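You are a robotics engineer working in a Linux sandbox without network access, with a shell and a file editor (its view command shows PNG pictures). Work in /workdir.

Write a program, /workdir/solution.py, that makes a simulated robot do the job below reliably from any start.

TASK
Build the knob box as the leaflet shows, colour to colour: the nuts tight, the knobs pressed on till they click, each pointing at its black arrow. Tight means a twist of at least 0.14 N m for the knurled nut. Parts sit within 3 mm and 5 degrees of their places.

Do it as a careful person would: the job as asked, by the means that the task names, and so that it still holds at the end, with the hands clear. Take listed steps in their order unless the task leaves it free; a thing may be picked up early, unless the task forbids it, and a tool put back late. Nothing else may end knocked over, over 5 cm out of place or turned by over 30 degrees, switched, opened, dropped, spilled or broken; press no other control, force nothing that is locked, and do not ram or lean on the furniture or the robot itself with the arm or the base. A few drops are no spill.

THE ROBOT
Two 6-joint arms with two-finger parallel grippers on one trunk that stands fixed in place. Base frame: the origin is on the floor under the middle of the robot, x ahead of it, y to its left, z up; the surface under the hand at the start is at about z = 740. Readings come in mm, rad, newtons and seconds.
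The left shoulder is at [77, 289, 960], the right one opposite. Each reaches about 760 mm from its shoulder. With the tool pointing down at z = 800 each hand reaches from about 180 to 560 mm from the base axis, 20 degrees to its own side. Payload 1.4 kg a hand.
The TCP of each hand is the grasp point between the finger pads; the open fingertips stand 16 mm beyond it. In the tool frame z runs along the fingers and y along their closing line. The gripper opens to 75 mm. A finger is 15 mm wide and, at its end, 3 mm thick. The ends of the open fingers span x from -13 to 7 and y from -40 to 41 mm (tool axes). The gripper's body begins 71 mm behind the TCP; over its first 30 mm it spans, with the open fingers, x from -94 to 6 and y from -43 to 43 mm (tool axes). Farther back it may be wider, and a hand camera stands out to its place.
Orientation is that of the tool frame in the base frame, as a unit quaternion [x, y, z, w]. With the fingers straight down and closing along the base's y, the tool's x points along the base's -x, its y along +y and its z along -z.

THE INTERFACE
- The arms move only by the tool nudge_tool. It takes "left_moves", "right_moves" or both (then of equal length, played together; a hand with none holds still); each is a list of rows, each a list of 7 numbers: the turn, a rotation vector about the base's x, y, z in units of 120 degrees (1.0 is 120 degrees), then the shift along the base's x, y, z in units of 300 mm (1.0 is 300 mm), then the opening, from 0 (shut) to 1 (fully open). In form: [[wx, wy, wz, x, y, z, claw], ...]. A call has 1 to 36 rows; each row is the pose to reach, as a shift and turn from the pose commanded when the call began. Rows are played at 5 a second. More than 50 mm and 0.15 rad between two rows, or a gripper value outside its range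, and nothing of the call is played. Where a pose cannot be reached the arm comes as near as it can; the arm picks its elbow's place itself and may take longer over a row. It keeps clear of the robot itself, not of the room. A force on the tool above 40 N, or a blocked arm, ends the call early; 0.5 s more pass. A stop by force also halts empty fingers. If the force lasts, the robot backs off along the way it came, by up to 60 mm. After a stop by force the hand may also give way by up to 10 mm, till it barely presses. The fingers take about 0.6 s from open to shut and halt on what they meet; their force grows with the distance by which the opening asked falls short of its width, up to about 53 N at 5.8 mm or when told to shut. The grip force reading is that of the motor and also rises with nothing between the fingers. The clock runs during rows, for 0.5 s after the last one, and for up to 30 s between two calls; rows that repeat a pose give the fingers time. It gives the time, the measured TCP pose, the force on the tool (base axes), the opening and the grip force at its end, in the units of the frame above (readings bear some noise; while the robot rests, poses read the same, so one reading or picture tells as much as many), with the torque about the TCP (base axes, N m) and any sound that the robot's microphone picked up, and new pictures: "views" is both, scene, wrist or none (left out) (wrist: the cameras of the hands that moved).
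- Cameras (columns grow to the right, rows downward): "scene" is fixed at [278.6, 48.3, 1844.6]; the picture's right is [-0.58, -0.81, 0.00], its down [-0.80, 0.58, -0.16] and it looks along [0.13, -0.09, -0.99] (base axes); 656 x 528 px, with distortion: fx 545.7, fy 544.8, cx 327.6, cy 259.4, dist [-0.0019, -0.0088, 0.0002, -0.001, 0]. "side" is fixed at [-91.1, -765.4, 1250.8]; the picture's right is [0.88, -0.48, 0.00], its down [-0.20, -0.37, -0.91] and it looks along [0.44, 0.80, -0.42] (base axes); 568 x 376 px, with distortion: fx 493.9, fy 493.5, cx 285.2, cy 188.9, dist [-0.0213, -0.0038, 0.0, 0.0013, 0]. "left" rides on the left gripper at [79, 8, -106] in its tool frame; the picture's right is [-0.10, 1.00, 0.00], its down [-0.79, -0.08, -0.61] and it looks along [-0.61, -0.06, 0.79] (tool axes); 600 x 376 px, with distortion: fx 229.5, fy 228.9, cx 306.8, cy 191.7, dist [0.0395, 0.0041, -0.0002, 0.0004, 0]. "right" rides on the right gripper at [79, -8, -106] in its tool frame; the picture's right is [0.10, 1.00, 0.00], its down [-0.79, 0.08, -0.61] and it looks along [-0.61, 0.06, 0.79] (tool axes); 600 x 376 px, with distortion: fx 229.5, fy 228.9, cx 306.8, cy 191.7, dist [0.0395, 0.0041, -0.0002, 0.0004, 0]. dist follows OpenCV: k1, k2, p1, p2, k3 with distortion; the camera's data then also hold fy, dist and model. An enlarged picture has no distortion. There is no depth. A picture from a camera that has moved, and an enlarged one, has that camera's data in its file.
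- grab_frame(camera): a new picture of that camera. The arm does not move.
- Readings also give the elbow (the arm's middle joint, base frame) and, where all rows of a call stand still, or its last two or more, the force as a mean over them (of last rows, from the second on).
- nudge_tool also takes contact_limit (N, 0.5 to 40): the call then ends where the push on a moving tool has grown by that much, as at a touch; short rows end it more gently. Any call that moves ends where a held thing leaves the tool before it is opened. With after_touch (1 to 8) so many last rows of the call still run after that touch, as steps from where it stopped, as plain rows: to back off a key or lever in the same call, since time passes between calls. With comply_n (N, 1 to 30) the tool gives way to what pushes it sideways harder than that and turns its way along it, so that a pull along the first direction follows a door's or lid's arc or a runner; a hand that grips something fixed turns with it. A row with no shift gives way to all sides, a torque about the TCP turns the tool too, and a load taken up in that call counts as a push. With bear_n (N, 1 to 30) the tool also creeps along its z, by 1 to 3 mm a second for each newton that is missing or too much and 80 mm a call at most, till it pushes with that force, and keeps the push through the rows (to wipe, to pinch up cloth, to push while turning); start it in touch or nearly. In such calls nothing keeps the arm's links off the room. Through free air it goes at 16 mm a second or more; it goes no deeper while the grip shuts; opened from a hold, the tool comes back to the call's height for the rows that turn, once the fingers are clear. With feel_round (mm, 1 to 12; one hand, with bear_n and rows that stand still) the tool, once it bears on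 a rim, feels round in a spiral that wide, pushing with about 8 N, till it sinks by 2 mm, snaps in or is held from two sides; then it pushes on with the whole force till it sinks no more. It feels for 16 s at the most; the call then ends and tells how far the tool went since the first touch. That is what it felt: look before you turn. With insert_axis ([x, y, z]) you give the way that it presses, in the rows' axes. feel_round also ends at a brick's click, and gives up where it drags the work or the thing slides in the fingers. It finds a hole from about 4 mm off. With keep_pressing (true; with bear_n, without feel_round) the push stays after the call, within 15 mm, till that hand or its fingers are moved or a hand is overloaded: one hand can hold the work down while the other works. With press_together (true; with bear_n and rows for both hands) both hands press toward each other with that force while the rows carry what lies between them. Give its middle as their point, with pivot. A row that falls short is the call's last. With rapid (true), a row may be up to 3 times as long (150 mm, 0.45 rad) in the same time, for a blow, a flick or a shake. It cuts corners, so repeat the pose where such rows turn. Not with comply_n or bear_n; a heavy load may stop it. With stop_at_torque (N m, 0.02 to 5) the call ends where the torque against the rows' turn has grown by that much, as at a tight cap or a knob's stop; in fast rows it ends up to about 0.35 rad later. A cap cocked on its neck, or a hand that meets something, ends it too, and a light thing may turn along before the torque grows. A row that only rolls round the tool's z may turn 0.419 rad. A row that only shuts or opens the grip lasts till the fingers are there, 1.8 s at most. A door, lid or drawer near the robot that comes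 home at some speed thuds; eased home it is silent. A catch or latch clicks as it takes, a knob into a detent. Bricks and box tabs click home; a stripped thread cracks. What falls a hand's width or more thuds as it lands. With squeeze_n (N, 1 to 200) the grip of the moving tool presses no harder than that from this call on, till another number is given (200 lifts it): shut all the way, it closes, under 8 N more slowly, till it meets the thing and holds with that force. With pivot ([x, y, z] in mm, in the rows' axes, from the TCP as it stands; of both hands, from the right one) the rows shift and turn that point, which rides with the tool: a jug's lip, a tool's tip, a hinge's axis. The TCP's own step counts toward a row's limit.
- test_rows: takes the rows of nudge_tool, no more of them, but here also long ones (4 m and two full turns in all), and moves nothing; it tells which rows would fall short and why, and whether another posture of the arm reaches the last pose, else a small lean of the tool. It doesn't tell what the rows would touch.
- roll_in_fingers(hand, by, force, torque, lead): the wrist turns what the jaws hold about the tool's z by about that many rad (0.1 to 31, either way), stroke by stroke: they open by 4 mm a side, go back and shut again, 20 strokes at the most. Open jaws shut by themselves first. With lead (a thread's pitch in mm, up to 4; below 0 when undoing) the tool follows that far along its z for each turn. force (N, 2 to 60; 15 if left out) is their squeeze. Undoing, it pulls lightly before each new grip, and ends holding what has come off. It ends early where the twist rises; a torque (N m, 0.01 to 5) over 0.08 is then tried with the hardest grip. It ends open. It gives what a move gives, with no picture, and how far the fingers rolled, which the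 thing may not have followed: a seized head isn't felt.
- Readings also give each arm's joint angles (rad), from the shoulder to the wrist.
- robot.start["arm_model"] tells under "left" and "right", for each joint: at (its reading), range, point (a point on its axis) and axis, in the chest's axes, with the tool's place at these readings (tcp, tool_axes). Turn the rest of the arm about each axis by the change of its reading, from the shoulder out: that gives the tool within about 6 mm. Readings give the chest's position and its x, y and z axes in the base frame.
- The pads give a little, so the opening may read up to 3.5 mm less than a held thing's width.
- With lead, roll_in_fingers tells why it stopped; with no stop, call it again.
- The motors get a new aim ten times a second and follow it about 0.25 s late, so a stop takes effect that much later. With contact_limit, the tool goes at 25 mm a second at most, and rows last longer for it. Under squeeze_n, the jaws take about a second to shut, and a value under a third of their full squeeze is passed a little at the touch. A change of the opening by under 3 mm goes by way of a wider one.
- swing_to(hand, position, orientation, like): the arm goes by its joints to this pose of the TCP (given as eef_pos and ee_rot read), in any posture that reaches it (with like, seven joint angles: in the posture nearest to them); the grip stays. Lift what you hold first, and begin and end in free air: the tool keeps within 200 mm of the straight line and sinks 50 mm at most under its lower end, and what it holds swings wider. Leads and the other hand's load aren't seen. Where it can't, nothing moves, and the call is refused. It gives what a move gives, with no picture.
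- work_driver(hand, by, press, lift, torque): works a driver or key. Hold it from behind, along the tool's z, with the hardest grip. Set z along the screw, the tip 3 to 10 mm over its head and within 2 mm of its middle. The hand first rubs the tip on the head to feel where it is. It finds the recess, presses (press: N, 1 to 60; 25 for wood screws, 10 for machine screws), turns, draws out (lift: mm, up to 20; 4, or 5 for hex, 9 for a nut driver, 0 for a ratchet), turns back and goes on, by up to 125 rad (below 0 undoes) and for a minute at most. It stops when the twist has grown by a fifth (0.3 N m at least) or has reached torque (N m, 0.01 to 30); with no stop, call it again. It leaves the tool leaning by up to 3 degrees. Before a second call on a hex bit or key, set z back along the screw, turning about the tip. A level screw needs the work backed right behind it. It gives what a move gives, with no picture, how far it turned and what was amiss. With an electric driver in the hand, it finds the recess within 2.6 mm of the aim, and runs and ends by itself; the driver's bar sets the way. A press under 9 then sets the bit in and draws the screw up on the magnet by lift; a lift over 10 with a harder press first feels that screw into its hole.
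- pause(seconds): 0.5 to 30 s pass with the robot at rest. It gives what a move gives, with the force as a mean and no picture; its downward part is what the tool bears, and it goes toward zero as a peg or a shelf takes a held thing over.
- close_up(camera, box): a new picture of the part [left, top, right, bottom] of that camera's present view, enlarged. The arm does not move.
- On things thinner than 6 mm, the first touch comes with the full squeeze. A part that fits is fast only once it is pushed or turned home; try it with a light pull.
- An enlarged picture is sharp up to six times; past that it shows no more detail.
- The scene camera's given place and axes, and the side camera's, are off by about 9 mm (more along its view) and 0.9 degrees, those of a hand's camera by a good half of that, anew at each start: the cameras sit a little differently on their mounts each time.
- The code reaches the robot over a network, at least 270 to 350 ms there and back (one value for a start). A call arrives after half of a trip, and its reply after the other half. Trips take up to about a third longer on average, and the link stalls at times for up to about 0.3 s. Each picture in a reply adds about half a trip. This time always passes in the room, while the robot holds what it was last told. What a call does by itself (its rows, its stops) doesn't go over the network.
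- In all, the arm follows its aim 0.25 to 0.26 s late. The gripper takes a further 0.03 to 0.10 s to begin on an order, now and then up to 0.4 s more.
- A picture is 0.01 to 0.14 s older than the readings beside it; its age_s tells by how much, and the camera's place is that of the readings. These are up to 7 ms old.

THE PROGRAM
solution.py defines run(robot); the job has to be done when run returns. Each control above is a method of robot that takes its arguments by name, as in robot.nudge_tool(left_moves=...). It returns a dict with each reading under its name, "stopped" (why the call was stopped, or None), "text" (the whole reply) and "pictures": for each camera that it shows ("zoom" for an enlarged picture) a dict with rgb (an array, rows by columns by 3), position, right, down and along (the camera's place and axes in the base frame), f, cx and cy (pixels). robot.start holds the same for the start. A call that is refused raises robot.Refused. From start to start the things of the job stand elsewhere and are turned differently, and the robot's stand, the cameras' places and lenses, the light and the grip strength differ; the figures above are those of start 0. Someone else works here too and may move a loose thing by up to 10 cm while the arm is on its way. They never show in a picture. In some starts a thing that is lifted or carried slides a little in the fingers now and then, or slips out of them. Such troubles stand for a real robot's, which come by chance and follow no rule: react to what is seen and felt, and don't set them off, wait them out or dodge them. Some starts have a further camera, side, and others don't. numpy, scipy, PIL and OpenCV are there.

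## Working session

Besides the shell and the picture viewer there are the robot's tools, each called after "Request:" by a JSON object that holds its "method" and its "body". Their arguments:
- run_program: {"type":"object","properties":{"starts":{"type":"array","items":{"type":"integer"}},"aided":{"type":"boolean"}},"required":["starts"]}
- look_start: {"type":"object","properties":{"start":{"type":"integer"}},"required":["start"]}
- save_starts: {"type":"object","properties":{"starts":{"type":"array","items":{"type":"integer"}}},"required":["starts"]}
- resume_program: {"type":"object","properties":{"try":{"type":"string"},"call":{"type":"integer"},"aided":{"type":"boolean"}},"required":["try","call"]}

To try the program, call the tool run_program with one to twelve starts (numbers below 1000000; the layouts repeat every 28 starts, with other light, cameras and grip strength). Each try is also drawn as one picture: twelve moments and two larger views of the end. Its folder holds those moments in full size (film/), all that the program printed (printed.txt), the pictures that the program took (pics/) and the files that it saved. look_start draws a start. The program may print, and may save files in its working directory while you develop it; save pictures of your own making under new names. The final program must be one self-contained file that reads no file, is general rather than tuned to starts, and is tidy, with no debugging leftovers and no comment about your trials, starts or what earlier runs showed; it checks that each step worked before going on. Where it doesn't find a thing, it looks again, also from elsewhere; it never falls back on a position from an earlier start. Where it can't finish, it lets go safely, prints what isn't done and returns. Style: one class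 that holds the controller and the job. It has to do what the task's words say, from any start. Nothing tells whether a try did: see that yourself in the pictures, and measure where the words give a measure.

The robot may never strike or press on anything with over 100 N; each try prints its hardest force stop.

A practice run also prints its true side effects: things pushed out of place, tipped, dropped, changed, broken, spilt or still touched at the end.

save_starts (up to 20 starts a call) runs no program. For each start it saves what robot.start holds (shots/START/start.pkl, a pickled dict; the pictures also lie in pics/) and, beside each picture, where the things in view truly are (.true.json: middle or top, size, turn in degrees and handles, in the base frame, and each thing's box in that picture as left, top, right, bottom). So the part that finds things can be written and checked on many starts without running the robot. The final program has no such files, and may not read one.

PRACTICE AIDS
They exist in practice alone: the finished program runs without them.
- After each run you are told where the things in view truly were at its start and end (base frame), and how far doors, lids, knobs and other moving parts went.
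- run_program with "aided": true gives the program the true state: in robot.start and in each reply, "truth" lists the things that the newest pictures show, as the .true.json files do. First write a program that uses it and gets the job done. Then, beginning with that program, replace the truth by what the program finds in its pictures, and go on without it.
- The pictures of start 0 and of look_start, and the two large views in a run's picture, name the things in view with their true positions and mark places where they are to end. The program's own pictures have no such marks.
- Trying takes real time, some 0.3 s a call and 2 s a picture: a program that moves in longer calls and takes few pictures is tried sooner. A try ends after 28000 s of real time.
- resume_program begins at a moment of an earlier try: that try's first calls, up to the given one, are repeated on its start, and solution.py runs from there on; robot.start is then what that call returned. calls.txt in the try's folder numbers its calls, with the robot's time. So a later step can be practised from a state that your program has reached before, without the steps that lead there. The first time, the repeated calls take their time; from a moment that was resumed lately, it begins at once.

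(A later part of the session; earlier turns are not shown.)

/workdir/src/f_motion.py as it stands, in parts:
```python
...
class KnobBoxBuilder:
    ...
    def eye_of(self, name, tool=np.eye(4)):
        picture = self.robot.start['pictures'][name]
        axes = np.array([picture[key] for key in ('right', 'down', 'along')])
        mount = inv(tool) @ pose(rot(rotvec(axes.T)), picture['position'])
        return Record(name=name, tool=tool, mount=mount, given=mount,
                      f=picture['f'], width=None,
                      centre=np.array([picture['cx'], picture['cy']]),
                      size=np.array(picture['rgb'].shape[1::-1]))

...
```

Request:
{"method": "run_program", "body": {"starts": [28,29,30,32,33,35,36,39,41,42,43,44], "aided": true}}

```text
start 28: the program ran to its end; ended at 13 s after 24 calls; force stops 0; side effects: none; picture: runs/022_start28/film.png
truly, at the start (base frame, mm): knob box case middle [257.0, -121.0, 752.0], turned 89.0 degrees; red potentiometer middle [619.0, -12.0, 769.0], turned 114.0 degrees; yellow potentiometer middle [454.0, 312.0, 769.0], turned -178.0 degrees; green potentiometer middle [474.0, 213.0, 769.0], turned -127.0 degrees; blue potentiometer middle [326.0, 101.0, 760.0], turned 108.0 degrees; front panel middle [543.0, 65.0, 758.0], turned -90.0 degrees; knurled nut middle [465.0, 375.0, 753.0], turned -90.0 degrees; red knob middle [565.0, -124.0, 758.0], turned 179.0 degrees; knurled nut middle [623.0, 304.0, 753.0], turned -105.0 degrees; yellow knob middle [446.0, -69.0, 758.0], turned -70.0 degrees; knurled nut middle [447.0, -211.0, 753.0], turned -90.0 degrees; green knob middle [445.0, -153.0, 758.0], turned -20.0 degrees; knurled nut middle [488.0, -259.0,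 753.0], turned -144.0 degrees; blue knob middle [502.0, -105.0, 758.0], turned 129.0 degrees; knob project board middle [555.0, 65.0, 748.0], turned -90.0 degrees; blue wiping cloth middle [525.0, -438.0, 754.0], its own corners [[651.0, -549.0, 741.0], [653.0, -358.0, 741.0], [401.0, -347.0, 741.0], [395.0, -506.0, 741.0]], 45% lying open
truly, at the end (base frame, mm): knob box case middle [257.0, -121.0, 752.0], turned 89.0 degrees; red potentiometer middle [619.0, -12.0, 769.0], turned 114.0 degrees; yellow potentiometer middle [454.0, 312.0, 769.0], turned -178.0 degrees; green potentiometer middle [474.0, 213.0, 769.0], turned -127.0 degrees; blue potentiometer middle [326.0, 101.0, 760.0], turned 108.0 degrees; front panel middle [543.0, 65.0, 758.0], turned -90.0 degrees; knurled nut middle [465.0, 375.0, 753.0], turned -90.0 degrees; red knob middle [565.0, -124.0, 758.0], turned 179.0 degrees; knurled nut middle [623.0, 304.0, 753.0], turned -105.0 degrees; yellow knob middle [446.0, -69.0, 758.0], turned -70.0 degrees; knurled nut middle [447.0, -211.0, 753.0], turned -90.0 degrees; green knob middle [445.0, -153.0, 758.0], turned -20.0 degrees; knurled nut middle [488.0, -259.0, 753.0], turned -144.0 degrees; blue knob middle [502.0, -105.0, 758.0], turned 129.0 degrees; blue wiping cloth middle [525.0, -438.0, 754.0], its own corners [[651.0, -549.0, 741.0], [653.0, -358.0, 741.0], [401.0, -347.0, 741.0], [395.0, -506.0, 741.0]], 45% lying open

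start 29: the program ran to its end; ended at 14 s after 25 calls; force stops 0; side effects: none; picture: runs/022_start29/film.png
truly, at the start (base frame, mm): knob box case middle [411.0, 58.0, 761.0], turned 83.0 degrees; red potentiometer middle [395.0, 426.0, 764.0], turned 32.0 degrees; yellow potentiometer middle [622.0, 294.0, 769.0], turned -49.0 degrees; green potentiometer middle [621.0, 128.0, 769.0], turned 48.0 degrees; blue potentiometer middle [507.0, 390.0, 769.0], turned 36.0 degrees; front panel middle [543.0, 65.0, 758.0], turned -90.0 degrees; knurled nut middle [418.0, 313.0, 753.0], turned -170.0 degrees; red knob middle [502.0, -143.0, 758.0], turned -141.0 degrees; knurled nut middle [549.0, 294.0, 753.0], turned -101.0 degrees; yellow knob middle [336.0, -75.0, 749.0], turned 81.0 degrees; knurled nut middle [353.0, -187.0, 744.0], turned -73.0 degrees; green knob middle [452.0, -195.0, 758.0], turned 34.0 degrees; knurled nut middle [490.0, -265.0, 753.0], turned -90.0 degrees; blue knob middle [503.0, -97.0, 758.0], turned -110.0 degrees; knob project board middle [555.0, 65.0, 748.0], turned -90.0 degrees; blue wiping cloth middle [525.0, -438.0, 754.0], its own corners [[651.0, -549.0, 741.0], [653.0, -358.0, 741.0], [401.0, -347.0, 741.0], [395.0, -506.0, 741.0]], 45% lying open
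truly, at the end (base frame, mm): knob box case middle [411.0, 58.0, 761.0], turned 83.0 degrees; red potentiometer middle [395.0, 426.0, 764.0], turned 32.0 degrees; yellow potentiometer middle [622.0, 294.0, 769.0], turned -49.0 degrees; green potentiometer middle [621.0, 128.0, 769.0], turned 48.0 degrees; blue potentiometer middle [507.0, 390.0, 769.0], turned 36.0 degrees; front panel middle [543.0, 65.0, 758.0], turned -90.0 degrees; knurled nut middle [418.0, 313.0, 753.0], turned -170.0 degrees; red knob middle [502.0, -143.0, 758.0], turned -141.0 degrees; knurled nut middle [549.0, 294.0, 753.0], turned -101.0 degrees; yellow knob middle [336.0, -75.0, 749.0], turned 81.0 degrees; knurled nut middle [353.0, -187.0, 744.0], turned -73.0 degrees; green knob middle [452.0, -195.0, 758.0], turned 34.0 degrees; knurled nut middle [490.0, -265.0, 753.0], turned -90.0 degrees; blue knob middle [503.0, -97.0, 758.0], turned -110.0 degrees; blue wiping cloth middle [525.0, -438.0, 754.0], its own corners [[651.0, -549.0, 741.0], [653.0, -358.0, 741.0], [401.0, -347.0, 741.0], [395.0, -506.0, 741.0]], 45% lying open

start 30: the program ran to its end; ended at 13 s after 24 calls; force stops 0; side effects: none; picture: runs/022_start30/film.png
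truly, at the start (base frame, mm): knob box case middle [402.0, 72.0, 756.0], turned -165.0 degrees; red potentiometer middle [393.0, 167.0, 760.0], turned -124.0 degrees; yellow potentiometer middle [474.0, 481.0, 760.0], turned 141.0 degrees; green potentiometer middle [328.0, 237.0, 760.0], turned -156.0 degrees; blue potentiometer middle [656.0, 217.0, 769.0], turned 118.0 degrees; front panel middle [593.0, 115.0, 758.0], turned -90.0 degrees; knurled nut middle [472.0, 395.0, 753.0], turned 22.0 degrees; red knob middle [574.0, -107.0, 758.0], turned -76.0 degrees; knurled nut middle [537.0, 336.0, 753.0], turned -41.0 degrees; yellow knob middle [516.0, -46.0, 758.0], turned 171.0 degrees; knurled nut middle [444.0, -154.0, 751.0], turned 87.0 degrees; green knob middle [317.0, -27.0, 749.0], turned 64.0 degrees; knurled nut middle [553.0, -163.0, 753.0], turned -90.0 degrees; blue knob middle [593.0, -49.0, 758.0], turned 22.0 degrees; blue wiping cloth middle [575.0, -388.0, 754.0], its own corners [[701.0, -499.0, 741.0], [703.0, -308.0, 741.0], [451.0, -297.0, 741.0], [445.0, -456.0, 741.0]], 45% lying open; knob project board middle [605.0, 115.0, 748.0], turned -90.0 degrees
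truly, at the end (base frame, mm): knob box case middle [402.0, 72.0, 756.0], turned -165.0 degrees; red potentiometer middle [393.0, 167.0, 760.0], turned -124.0 degrees; yellow potentiometer middle [474.0, 481.0, 760.0], turned 141.0 degrees; green potentiometer middle [328.0, 237.0, 760.0], turned -156.0 degrees; blue potentiometer middle [656.0, 217.0, 769.0], turned 118.0 degrees; front panel middle [593.0, 115.0, 758.0], turned -90.0 degrees; knurled nut middle [472.0, 395.0, 753.0], turned 22.0 degrees; red knob middle [574.0, -107.0, 758.0], turned -76.0 degrees; knurled nut middle [537.0, 336.0, 753.0], turned -41.0 degrees; yellow knob middle [516.0, -46.0, 758.0], turned 171.0 degrees; knurled nut middle [444.0, -154.0, 751.0], turned 87.0 degrees; green knob middle [317.0, -27.0, 749.0], turned 64.0 degrees; knurled nut middle [553.0, -163.0, 753.0], turned -90.0 degrees; blue knob middle [593.0, -49.0, 758.0], turned 22.0 degrees; blue wiping cloth middle [575.0, -388.0, 754.0], its own corners [[701.0, -499.0, 741.0], [703.0, -308.0, 741.0], [451.0, -297.0, 741.0], [445.0, -456.0, 741.0]], 45% lying open

start 32: the program ran to its end; ended at 13 s after 24 calls; force stops 0; side effects: none; picture: runs/022_start32/film.png
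truly, at the start (base frame, mm): knob box case middle [450.0, 165.0, 761.0], turned -90.0 degrees; red potentiometer middle [276.0, 171.0, 760.0], turned 83.0 degrees; yellow potentiometer middle [344.0, 123.0, 760.0], turned -24.0 degrees; green potentiometer middle [385.0, 390.0, 763.0], turned -25.0 degrees; blue potentiometer middle [623.0, 249.0, 769.0], turned -135.0 degrees; front panel middle [543.0, 165.0, 758.0], turned -90.0 degrees; knurled nut middle [494.0, 448.0, 753.0], turned 117.0 degrees; red knob middle [556.0, -79.0, 758.0], turned -76.0 degrees; knurled nut middle [564.0, 450.0, 753.0], turned -106.0 degrees; yellow knob middle [431.0, -28.0, 758.0], turned 0.0 degrees; knurled nut middle [376.0, -208.0, 744.0], turned 91.0 degrees; green knob middle [456.0, -95.0, 758.0], turned -129.0 degrees; knurled nut middle [561.0, -229.0, 744.0], turned 77.0 degrees; blue knob middle [544.0, 5.0, 758.0], turned -163.0 degrees; blue wiping cloth middle [525.0, -338.0, 754.0], its own corners [[651.0, -449.0, 741.0], [653.0, -258.0, 741.0], [401.0, -247.0, 741.0], [395.0, -406.0, 741.0]], 45% lying open; knob project board middle [555.0, 165.0, 748.0], turned -90.0 degrees
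truly, at the end (base frame, mm): knob box case middle [450.0, 165.0, 761.0], turned -90.0 degrees; red potentiometer middle [276.0, 171.0, 760.0], turned 83.0 degrees; yellow potentiometer middle [344.0, 123.0, 760.0], turned -24.0 degrees; green potentiometer middle [385.0, 390.0, 763.0], turned -25.0 degrees; blue potentiometer middle [623.0, 249.0, 769.0], turned -135.0 degrees; front panel middle [543.0, 165.0, 758.0], turned -90.0 degrees; knurled nut middle [494.0, 448.0, 753.0], turned 117.0 degrees; red knob middle [556.0, -79.0, 758.0], turned -76.0 degrees; knurled nut middle [564.0, 450.0, 753.0], turned -106.0 degrees; yellow knob middle [431.0, -28.0, 758.0], turned 0.0 degrees; knurled nut middle [376.0, -208.0, 744.0], turned 91.0 degrees; green knob middle [456.0, -95.0, 758.0], turned -129.0 degrees; knurled nut middle [561.0, -229.0, 744.0], turned 77.0 degrees; blue knob middle [544.0, 5.0, 758.0], turned -163.0 degrees; blue wiping cloth middle [525.0, -338.0, 754.0], its own corners [[651.0, -449.0, 741.0], [653.0, -258.0, 741.0], [401.0, -247.0, 741.0], [395.0, -406.0, 741.0]], 45% lying open; knob project board middle [555.0, 165.0, 748.0], turned -90.0 degrees

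start 33: the program ran to its end; ended at 16 s after 25 calls; force stops 0; side effects: none; picture: runs/022_start33/film.png
truly, at the start (base frame, mm): knob box case middle [376.0, -81.0, 757.0], turned -179.0 degrees; red potentiometer middle [392.0, 226.0, 765.0], turned -76.0 degrees; yellow potentiometer middle [611.0, 25.0, 769.0], turned 157.0 degrees; green potentiometer middle [302.0, 139.0, 760.0], turned -34.0 degrees; blue potentiometer middle [506.0, 145.0, 769.0], turned -142.0 degrees; front panel middle [543.0, -35.0, 758.0], turned -90.0 degrees; knurled nut middle [494.0, 338.0, 744.0], turned -69.0 degrees; red knob middle [599.0, -233.0, 758.0], turned -158.0 degrees; knurled nut middle [591.0, 278.0, 753.0], turned -137.0 degrees; yellow knob middle [445.0, -195.0, 758.0], turned -140.0 degrees; knurled nut middle [447.0, -311.0, 753.0], turned -90.0 degrees; green knob middle [454.0, -253.0, 758.0], turned -65.0 degrees; knurled nut middle [511.0, -290.0, 753.0], turned 100.0 degrees; blue knob middle [590.0, -182.0, 758.0], turned 161.0 degrees; blue wiping cloth middle [525.0, -538.0, 754.0], its own corners [[651.0, -649.0, 741.0], [653.0, -458.0, 741.0], [401.0, -447.0, 741.0], [395.0, -606.0, 741.0]], 45% lying open
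truly, at the end (base frame, mm): knob box case middle [376.0, -81.0, 757.0], turned -179.0 degrees; red potentiometer middle [392.0, 226.0, 765.0], turned -76.0 degrees; yellow potentiometer middle [611.0, 25.0, 769.0], turned 157.0 degrees; green potentiometer middle [302.0, 139.0, 760.0], turned -34.0 degrees; blue potentiometer middle [506.0, 145.0, 769.0], turned -142.0 degrees; front panel middle [543.0, -35.0, 758.0], turned -90.0 degrees; knurled nut middle [494.0, 338.0, 744.0], turned -69.0 degrees; red knob middle [599.0, -233.0, 758.0], turned -158.0 degrees; knurled nut middle [591.0, 278.0, 753.0], turned -137.0 degrees; yellow knob middle [445.0, -195.0, 758.0], turned -140.0 degrees; knurled nut middle [447.0, -311.0, 753.0], turned -90.0 degrees; green knob middle [454.0, -253.0, 758.0], turned -65.0 degrees; knurled nut middle [511.0, -290.0, 753.0], turned 100.0 degrees; blue knob middle [590.0, -182.0, 758.0], turned 161.0 degrees; blue wiping cloth middle [525.0, -538.0, 754.0], its own corners [[651.0, -649.0, 741.0], [653.0, -458.0, 741.0], [401.0, -447.0, 741.0], [395.0, -606.0, 741.0]], 45% lying open

start 35: the program ran to its end; ended at 15 s after 25 calls; force stops 0; side effects: none; picture: runs/022_start35/film.png
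truly, at the start (base frame, mm): knob box case middle [629.0, 41.0, 761.0], turned -91.0 degrees; red potentiometer middle [362.0, 144.0, 760.0], turned 132.0 degrees; yellow potentiometer middle [471.0, 165.0, 769.0], turned -45.0 degrees; green potentiometer middle [392.0, 335.0, 765.0], turned -142.0 degrees; blue potentiometer middle [610.0, 227.0, 769.0], turned 172.0 degrees; front panel middle [543.0, 65.0, 758.0], turned -90.0 degrees; knurled nut middle [460.0, 343.0, 753.0], turned -90.0 degrees; red knob middle [503.0, -155.0, 758.0], turned -55.0 degrees; knurled nut middle [603.0, 321.0, 753.0], turned 50.0 degrees; yellow knob middle [332.0, -35.0, 749.0], turned -127.0 degrees; knurled nut middle [447.0, -250.0, 753.0], turned -9.0 degrees; green knob middle [271.0, -59.0, 749.0], turned -27.0 degrees; knurled nut middle [558.0, -185.0, 753.0], turned 176.0 degrees; blue knob middle [484.0, -82.0, 758.0], turned -57.0 degrees; knob project board middle [555.0, 65.0, 748.0], turned -90.0 degrees
truly, at the end (base frame, mm): knob box case middle [629.0, 41.0, 761.0], turned -91.0 degrees; red potentiometer middle [362.0, 144.0, 760.0], turned 132.0 degrees; yellow potentiometer middle [471.0, 165.0, 769.0], turned -45.0 degrees; green potentiometer middle [392.0, 335.0, 765.0], turned -142.0 degrees; blue potentiometer middle [610.0, 227.0, 769.0], turned 172.0 degrees; front panel middle [543.0, 65.0, 758.0], turned -90.0 degrees; knurled nut middle [460.0, 343.0, 753.0], turned -90.0 degrees; red knob middle [503.0, -155.0, 758.0], turned -55.0 degrees; knurled nut middle [603.0, 321.0, 753.0], turned 50.0 degrees; yellow knob middle [332.0, -35.0, 749.0], turned -127.0 degrees; knurled nut middle [447.0, -250.0, 753.0], turned -9.0 degrees; green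 knob middle [271.0, -59.0, 749.0], turned -27.0 degrees; knurled nut middle [558.0, -185.0, 753.0], turned 176.0 degrees; blue knob middle [484.0, -82.0, 758.0], turned -57.0 degrees; blue wiping cloth middle [525.0, -438.0, 754.0], its own corners [[651.0, -549.0, 741.0], [653.0, -358.0, 741.0], [401.0, -347.0, 741.0], [395.0, -506.0, 741.0]], 45% lying open

start 36: the program ran to its end; ended at 14 s after 25 calls; force stops 0; side effects: none; picture: runs/022_start36/film.png
truly, at the start (base frame, mm): knob box case middle [413.0, 31.0, 757.0], turned -17.0 degrees; red potentiometer middle [625.0, 128.0, 769.0], turned 47.0 degrees; yellow potentiometer middle [439.0, 322.0, 763.0], turned -52.0 degrees; green potentiometer middle [693.0, -118.0, 769.0], turned -42.0 degrees; blue potentiometer middle [378.0, 152.0, 760.0], turned -142.0 degrees; front panel middle [593.0, -35.0, 758.0], turned -90.0 degrees; knurled nut middle [477.0, 265.0, 753.0], turned 92.0 degrees; red knob middle [593.0, -248.0, 758.0], turned -43.0 degrees; knurled nut middle [603.0, 304.0, 753.0], turned 162.0 degrees; yellow knob middle [507.0, -152.0, 758.0], turned 0.0 degrees; knurled nut middle [446.0, -321.0, 748.0], turned 160.0 degrees; green knob middle [485.0, -246.0, 758.0], turned 53.0 degrees; knurled nut middle [596.0, -369.0, 753.0], turned 175.0 degrees; blue knob middle [553.0, -197.0, 758.0], turned -110.0 degrees; knob project board middle [605.0, -35.0, 748.0], turned -90.0 degrees; blue wiping cloth middle [575.0, -538.0, 754.0], its own corners [[701.0, -649.0, 741.0], [703.0, -458.0, 741.0], [451.0, -447.0, 741.0], [445.0, -606.0, 741.0]], 45% lying open
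truly, at the end (base frame, mm): knob box case middle [413.0, 31.0, 757.0], turned -17.0 degrees; red potentiometer middle [625.0, 128.0, 769.0], turned 47.0 degrees; yellow potentiometer middle [439.0, 322.0, 763.0], turned -52.0 degrees; green potentiometer middle [693.0, -118.0, 769.0], turned -42.0 degrees; blue potentiometer middle [378.0, 152.0, 760.0], turned -142.0 degrees; front panel middle [593.0, -35.0, 758.0], turned -90.0 degrees; knurled nut middle [477.0, 265.0, 753.0], turned 92.0 degrees; red knob middle [593.0, -248.0, 758.0], turned -43.0 degrees; knurled nut middle [603.0, 304.0, 753.0], turned 162.0 degrees; yellow knob middle [507.0, -152.0, 758.0], turned 0.0 degrees; knurled nut middle [446.0, -321.0, 748.0], turned 160.0 degrees; green knob middle [485.0, -246.0, 758.0], turned 53.0 degrees; knurled nut middle [596.0, -369.0, 753.0], turned 175.0 degrees; blue knob middle [553.0, -197.0, 758.0], turned -110.0 degrees

start 39: the program ran to its end; ended at 16 s after 26 calls; force stops 0; side effects: none; picture: runs/022_start39/film.png
truly, at the start (base frame, mm): knob box case middle [405.0, 50.0, 756.0], turned 158.0 degrees; red potentiometer middle [634.0, 344.0, 769.0], turned 64.0 degrees; yellow potentiometer middle [484.0, 378.0, 765.0], turned 128.0 degrees; green potentiometer middle [492.0, -45.0, 769.0], turned -88.0 degrees; blue potentiometer middle [694.0, 137.0, 769.0], turned -101.0 degrees; front panel middle [593.0, 15.0, 758.0], turned -90.0 degrees; knurled nut middle [465.0, 302.0, 753.0], turned 8.0 degrees; red knob middle [595.0, -172.0, 758.0], turned -163.0 degrees; knurled nut middle [625.0, 276.0, 753.0], turned 0.0 degrees; yellow knob middle [446.0, -124.0, 754.0], turned -14.0 degrees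; knurled nut middle [352.0, -238.0, 744.0], turned -179.0 degrees; green knob middle [432.0, -224.0, 752.0], turned 98.0 degrees; knurled nut middle [534.0, -291.0, 753.0], turned -31.0 degrees; blue knob middle [553.0, -147.0, 758.0], turned -110.0 degrees; knob project board middle [605.0, 15.0, 748.0], turned -90.0 degrees
truly, at the end (base frame, mm): knob box case middle [405.0, 50.0, 756.0], turned 158.0 degrees; red potentiometer middle [634.0, 344.0, 769.0], turned 64.0 degrees; yellow potentiometer middle [484.0, 378.0, 765.0], turned 128.0 degrees; green potentiometer middle [492.0, -45.0, 769.0], turned -88.0 degrees; blue potentiometer middle [694.0, 137.0, 769.0], turned -101.0 degrees; front panel middle [593.0, 15.0, 758.0], turned -90.0 degrees; knurled nut middle [465.0, 302.0, 753.0], turned 8.0 degrees; red knob middle [595.0, -172.0, 758.0], turned -163.0 degrees; knurled nut middle [625.0, 276.0, 753.0], turned 0.0 degrees; yellow knob middle [446.0, -124.0, 754.0], turned -14.0 degrees; knurled nut middle [352.0, -238.0, 744.0], turned -179.0 degrees; green knob middle [432.0, -224.0, 752.0], turned 98.0 degrees; knurled nut middle [534.0, -291.0, 753.0], turned -31.0 degrees; blue knob middle [553.0, -147.0, 758.0], turned -110.0 degrees; blue wiping cloth middle [575.0, -488.0, 754.0], its own corners [[701.0, -599.0, 741.0], [703.0, -408.0, 741.0], [451.0, -397.0, 741.0], [445.0, -556.0, 741.0]], 45% lying open

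start 41: the program ran to its end; ended at 15 s after 25 calls; force stops 0; side effects: none; picture: runs/022_start41/film.png
truly, at the start (base frame, mm): knob box case middle [379.0, 52.0, 752.0], turned 96.0 degrees; red potentiometer middle [503.0, -16.0, 769.0], turned -89.0 degrees; yellow potentiometer middle [686.0, 71.0, 769.0], turned 68.0 degrees; green potentiometer middle [626.0, 234.0, 769.0], turned 45.0 degrees; blue potentiometer middle [529.0, 344.0, 769.0], turned -40.0 degrees; front panel middle [593.0, 15.0, 758.0], turned -90.0 degrees; knurled nut middle [451.0, 267.0, 750.0], turned -158.0 degrees; red knob middle [584.0, -237.0, 758.0], turned -99.0 degrees; knurled nut middle [565.0, 295.0, 753.0], turned -90.0 degrees; yellow knob middle [502.0, -152.0, 758.0], turned 175.0 degrees; knurled nut middle [419.0, -292.0, 744.0], turned 178.0 degrees; green knob middle [486.0, -247.0, 758.0], turned -110.0 degrees; knurled nut middle [625.0, -311.0, 753.0], turned -32.0 degrees; blue knob middle [553.0, -147.0, 758.0], turned -110.0 degrees; blue wiping cloth middle [575.0, -488.0, 754.0], its own corners [[701.0, -599.0, 741.0], [703.0, -408.0, 741.0], [451.0, -397.0, 741.0], [445.0, -556.0, 741.0]], 45% lying open; knob project board middle [605.0, 15.0, 748.0], turned -90.0 degrees
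truly, at the end (base frame, mm): knob box case middle [379.0, 52.0, 752.0], turned 96.0 degrees; red potentiometer middle [503.0, -16.0, 769.0], turned -89.0 degrees; yellow potentiometer middle [686.0, 71.0, 769.0], turned 68.0 degrees; green potentiometer middle [626.0, 234.0, 769.0], turned 45.0 degrees; blue potentiometer middle [529.0, 344.0, 769.0], turned -40.0 degrees; front panel middle [593.0, 15.0, 758.0], turned -90.0 degrees; knurled nut middle [451.0, 267.0, 750.0], turned -158.0 degrees; red knob middle [584.0, -237.0, 758.0], turned -99.0 degrees; knurled nut middle [565.0, 295.0, 753.0], turned -90.0 degrees; yellow knob middle [502.0, -152.0, 758.0], turned 175.0 degrees; knurled nut middle [419.0, -292.0, 744.0], turned 178.0 degrees; green knob middle [486.0, -247.0, 758.0], turned -110.0 degrees; knurled nut middle [625.0, -311.0, 753.0], turned -32.0 degrees; blue knob middle [553.0, -147.0, 758.0], turned -110.0 degrees; blue wiping cloth middle [575.0, -488.0, 754.0], its own corners [[701.0, -599.0, 741.0], [703.0, -408.0, 741.0], [451.0, -397.0, 741.0], [445.0, -556.0, 741.0]], 45% lying open

start 42: the program ran to its end; ended at 17 s after 26 calls; force stops 0; side effects: none; picture: runs/022_start42/film.png
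truly, at the start (base frame, mm): knob box case middle [641.0, 144.0, 761.0], turned 100.0 degrees; red potentiometer middle [537.0, 479.0, 769.0], turned -131.0 degrees; yellow potentiometer middle [298.0, 247.0, 760.0], turned 35.0 degrees; green potentiometer middle [549.0, 356.0, 769.0], turned 25.0 degrees; blue potentiometer middle [334.0, 166.0, 760.0], turned -87.0 degrees; front panel middle [543.0, 165.0, 758.0], turned -90.0 degrees; knurled nut middle [415.0, 416.0, 753.0], turned -12.0 degrees; red knob middle [554.0, -13.0, 758.0], turned 55.0 degrees; knurled nut middle [425.0, 561.0, 744.0], turned -43.0 degrees; yellow knob middle [332.0, 59.0, 749.0], turned -161.0 degrees; knurled nut middle [437.0, -95.0, 753.0], turned -55.0 degrees; green knob middle [476.0, -41.0, 758.0], turned 76.0 degrees; knurled nut middle [536.0, -126.0, 753.0], turned -48.0 degrees; blue knob middle [503.0, 3.0, 758.0], turned -110.0 degrees; blue wiping cloth middle [525.0, -338.0, 754.0], its own corners [[651.0, -449.0, 741.0], [653.0, -258.0, 741.0], [401.0, -247.0, 741.0], [395.0, -406.0, 741.0]], 45% lying open; knob project board middle [555.0, 165.0, 748.0], turned -90.0 degrees
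truly, at the end (base frame, mm): knob box case middle [641.0, 144.0, 761.0], turned 100.0 degrees; red potentiometer middle [537.0, 479.0, 769.0], turned -131.0 degrees; yellow potentiometer middle [298.0, 247.0, 760.0], turned 35.0 degrees; green potentiometer middle [549.0, 356.0, 769.0], turned 25.0 degrees; blue potentiometer middle [334.0, 166.0, 760.0], turned -87.0 degrees; front panel middle [543.0, 165.0, 758.0], turned -90.0 degrees; knurled nut middle [415.0, 416.0, 753.0], turned -12.0 degrees; red knob middle [554.0, -13.0, 758.0], turned 55.0 degrees; knurled nut middle [425.0, 561.0, 744.0], turned -43.0 degrees; yellow knob middle [332.0, 59.0, 749.0], turned -161.0 degrees; knurled nut middle [437.0, -95.0, 753.0], turned -55.0 degrees; green knob middle [476.0, -41.0, 758.0], turned 76.0 degrees; knurled nut middle [536.0, -126.0, 753.0], turned -48.0 degrees; blue knob middle [503.0, 3.0, 758.0], turned -110.0 degrees; blue wiping cloth middle [525.0, -338.0, 754.0], its own corners [[651.0, -449.0, 741.0], [653.0, -258.0, 741.0], [401.0, -247.0, 741.0], [395.0, -406.0, 741.0]], 45% lying open; knob project board middle [555.0, 165.0, 748.0], turned -90.0 degrees

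start 43: the program ran to its end; ended at 17 s after 26 calls; force stops 0; side effects: none; picture: runs/022_start43/film.png
truly, at the start (base frame, mm): knob box case middle [500.0, 15.0, 761.0], turned -90.0 degrees; red potentiometer middle [503.0, 205.0, 769.0], turned -15.0 degrees; yellow potentiometer middle [609.0, 255.0, 769.0], turned -51.0 degrees; green potentiometer middle [305.0, 124.0, 760.0], turned -104.0 degrees; blue potentiometer middle [687.0, 113.0, 769.0], turned 85.0 degrees; front panel middle [593.0, 15.0, 758.0], turned -90.0 degrees; knurled nut middle [444.0, 349.0, 750.0], turned -83.0 degrees; red knob middle [542.0, -258.0, 758.0], turned 174.0 degrees; knurled nut middle [531.0, 352.0, 753.0], turned 7.0 degrees; yellow knob middle [386.0, -105.0, 749.0], turned 2.0 degrees; knurled nut middle [471.0, -283.0, 753.0], turned -107.0 degrees; green knob middle [367.0, -193.0, 749.0], turned -167.0 degrees; knurled nut middle [567.0, -303.0, 753.0], turned 96.0 degrees; blue knob middle [599.0, -182.0, 758.0], turned -129.0 degrees; knob project board middle [605.0, 15.0, 748.0], turned -90.0 degrees
truly, at the end (base frame, mm): knob box case middle [500.0, 15.0, 761.0], turned -90.0 degrees; red potentiometer middle [503.0, 205.0, 769.0], turned -15.0 degrees; yellow potentiometer middle [609.0, 255.0, 769.0], turned -51.0 degrees; green potentiometer middle [305.0, 124.0, 760.0], turned -104.0 degrees; blue potentiometer middle [687.0, 113.0, 769.0], turned 85.0 degrees; front panel middle [593.0, 15.0, 758.0], turned -90.0 degrees; knurled nut middle [444.0, 349.0, 750.0], turned -83.0 degrees; red knob middle [542.0, -258.0, 758.0], turned 174.0 degrees; knurled nut middle [531.0, 352.0, 753.0], turned 7.0 degrees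; yellow knob middle [386.0, -105.0, 749.0], turned 2.0 degrees; knurled nut middle [471.0, -283.0, 753.0], turned -107.0 degrees; green knob middle [367.0, -193.0, 749.0], turned -167.0 degrees; knurled nut middle [567.0, -303.0, 753.0], turned 96.0 degrees; blue knob middle [599.0, -182.0, 758.0], turned -129.0 degrees; blue wiping cloth middle [575.0, -488.0, 754.0], its own corners [[701.0, -599.0, 741.0], [703.0, -408.0, 741.0], [451.0, -397.0, 741.0], [445.0, -556.0, 741.0]], 45% lying open

start 44: the program ran to its end; ended at 17 s after 25 calls; force stops 0; side effects: none; picture: runs/022_start44/film.png
truly, at the start (base frame, mm): knob box case middle [414.0, 36.0, 757.0], turned 49.0 degrees; red potentiometer middle [663.0, -10.0, 769.0], turned 78.0 degrees; yellow potentiometer middle [477.0, 316.0, 769.0], turned -156.0 degrees; green potentiometer middle [395.0, 178.0, 760.0], turned -13.0 degrees; blue potentiometer middle [584.0, 348.0, 769.0], turned -93.0 degrees; front panel middle [593.0, 15.0, 758.0], turned -90.0 degrees; knurled nut middle [448.0, 371.0, 748.0], turned -95.0 degrees; red knob middle [553.0, -205.0, 758.0], turned -55.0 degrees; knurled nut middle [604.0, 305.0, 753.0], turned 73.0 degrees; yellow knob middle [392.0, -118.0, 749.0], turned 64.0 degrees; knurled nut middle [538.0, -280.0, 753.0], turned 19.0 degrees; green knob middle [464.0, -191.0, 758.0], turned 3.0 degrees; knurled nut middle [597.0, -233.0, 753.0], turned -46.0 degrees; blue knob middle [553.0, -147.0, 758.0], turned -110.0 degrees; blue wiping cloth middle [575.0, -488.0, 754.0], its own corners [[701.0, -599.0, 741.0], [703.0, -408.0, 741.0], [451.0, -397.0, 741.0], [445.0, -556.0, 741.0]], 45% lying open; knob project board middle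 [605.0, 15.0, 748.0], turned -90.0 degrees
truly, at the end (base frame, mm): knob box case middle [414.0, 36.0, 757.0], turned 49.0 degrees; red potentiometer middle [663.0, -10.0, 769.0], turned 78.0 degrees; yellow potentiometer middle [477.0, 316.0, 769.0], turned -156.0 degrees; green potentiometer middle [395.0, 178.0, 760.0], turned -13.0 degrees; blue potentiometer middle [584.0, 348.0, 769.0], turned -93.0 degrees; front panel middle [593.0, 15.0, 758.0], turned -90.0 degrees; knurled nut middle [448.0, 371.0, 748.0], turned -95.0 degrees; red knob middle [553.0, -205.0, 758.0], turned -55.0 degrees; knurled nut middle [604.0, 305.0, 753.0], turned 73.0 degrees; yellow knob middle [392.0, -118.0, 749.0], turned 64.0 degrees; knurled nut middle [538.0, -280.0, 753.0], turned 19.0 degrees; green knob middle [464.0, -191.0, 758.0], turned 3.0 degrees; knurled nut middle [597.0, -233.0, 753.0], turned -46.0 degrees; blue knob middle [553.0, -147.0, 758.0], turned -110.0 degrees; blue wiping cloth middle [575.0, -488.0, 754.0], its own corners [[701.0, -599.0, 741.0], [703.0, -408.0, 741.0], [451.0, -397.0, 741.0], [445.0, -556.0, 741.0]], 45% lying open
```

```bash
cd /workdir && cat > tmp/w.py <<'EOF'
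import pickle, cv2, numpy as np, glob
ims=[]
for f in sorted(glob.glob('runs/022_start*/tiles.pkl')):
    d=pickle.load(open(f,'rb')); w=d['whole']; b,z=d['tiles'][0]; t=cv2.imdecode(z['rgb'],1); s=d['start']['pictures']['scene']
    print(f[5:16], s['rgb'].shape, round(s['f']), np.round(s['position']), w['rgb'].shape, round(w['f']), t.shape, round(z['f']))
    im=cv2.resize(w['rgb'][...,::-1],(500,400),interpolation=cv2.INTER_AREA); cv2.putText(im,f[14:16],(5,20),0,.7,(0,0,255),2); ims.append(im)
cv2.imwrite('tmp/m.jpg',np.vstack([np.hstack(ims[i:i+4]) for i in (0,4,8)]))
EOF
python3 tmp/w.py
```

```text
022_start28 (528, 656, 3) 719 [ 863. -656. 1808.] (527, 656, 3) 715 (527, 656, 3) 3537
022_start29 (528, 656, 3) 524 [ 557.  315. 1744.] (527, 656, 3) 519 (527, 656, 3) 2578
022_start30 (528, 656, 3) 549 [ 395.  327. 1812.] (527, 656, 3) 545 (527, 656, 3) 2725
022_start32 (528, 656, 3) 540 [ 315.   32. 1828.] (527, 656, 3) 536 (527, 656, 3) 2651
022_start33 (528, 656, 3) 542 [ 309. -206. 1820.] (527, 656, 3) 538 (527, 656, 3) 2672
022_start35 (528, 656, 3) 588 [ 318.  238. 1786.] (527, 656, 3) 584 (527, 656, 3) 2887
022_start36 (528, 656, 3) 584 [ 415.  314. 1709.] (527, 656, 3) 580 (527, 656, 3) 2898
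022_start39 (528, 656, 3) 555 [ 736.  215. 1727.] (527, 656, 3) 550 (527, 656, 3) 2735
022_start41 (528, 656, 3) 614 [ 261. -342. 1739.] (527, 656, 3) 610 (527, 656, 3) 3033
022_start42 (528, 656, 3) 719 [   8.  182. 2160.] (527, 656, 3) 715 (527, 656, 3) 3534
022_start43 (528, 656, 3) 582 [ 330.  -58. 1804.] (527, 656, 3) 578 (527, 656, 3) 2873
022_start44 (528, 656, 3) 719 [  11.   44. 2126.] (527, 656, 3) 715 (527, 656, 3) 3534
```

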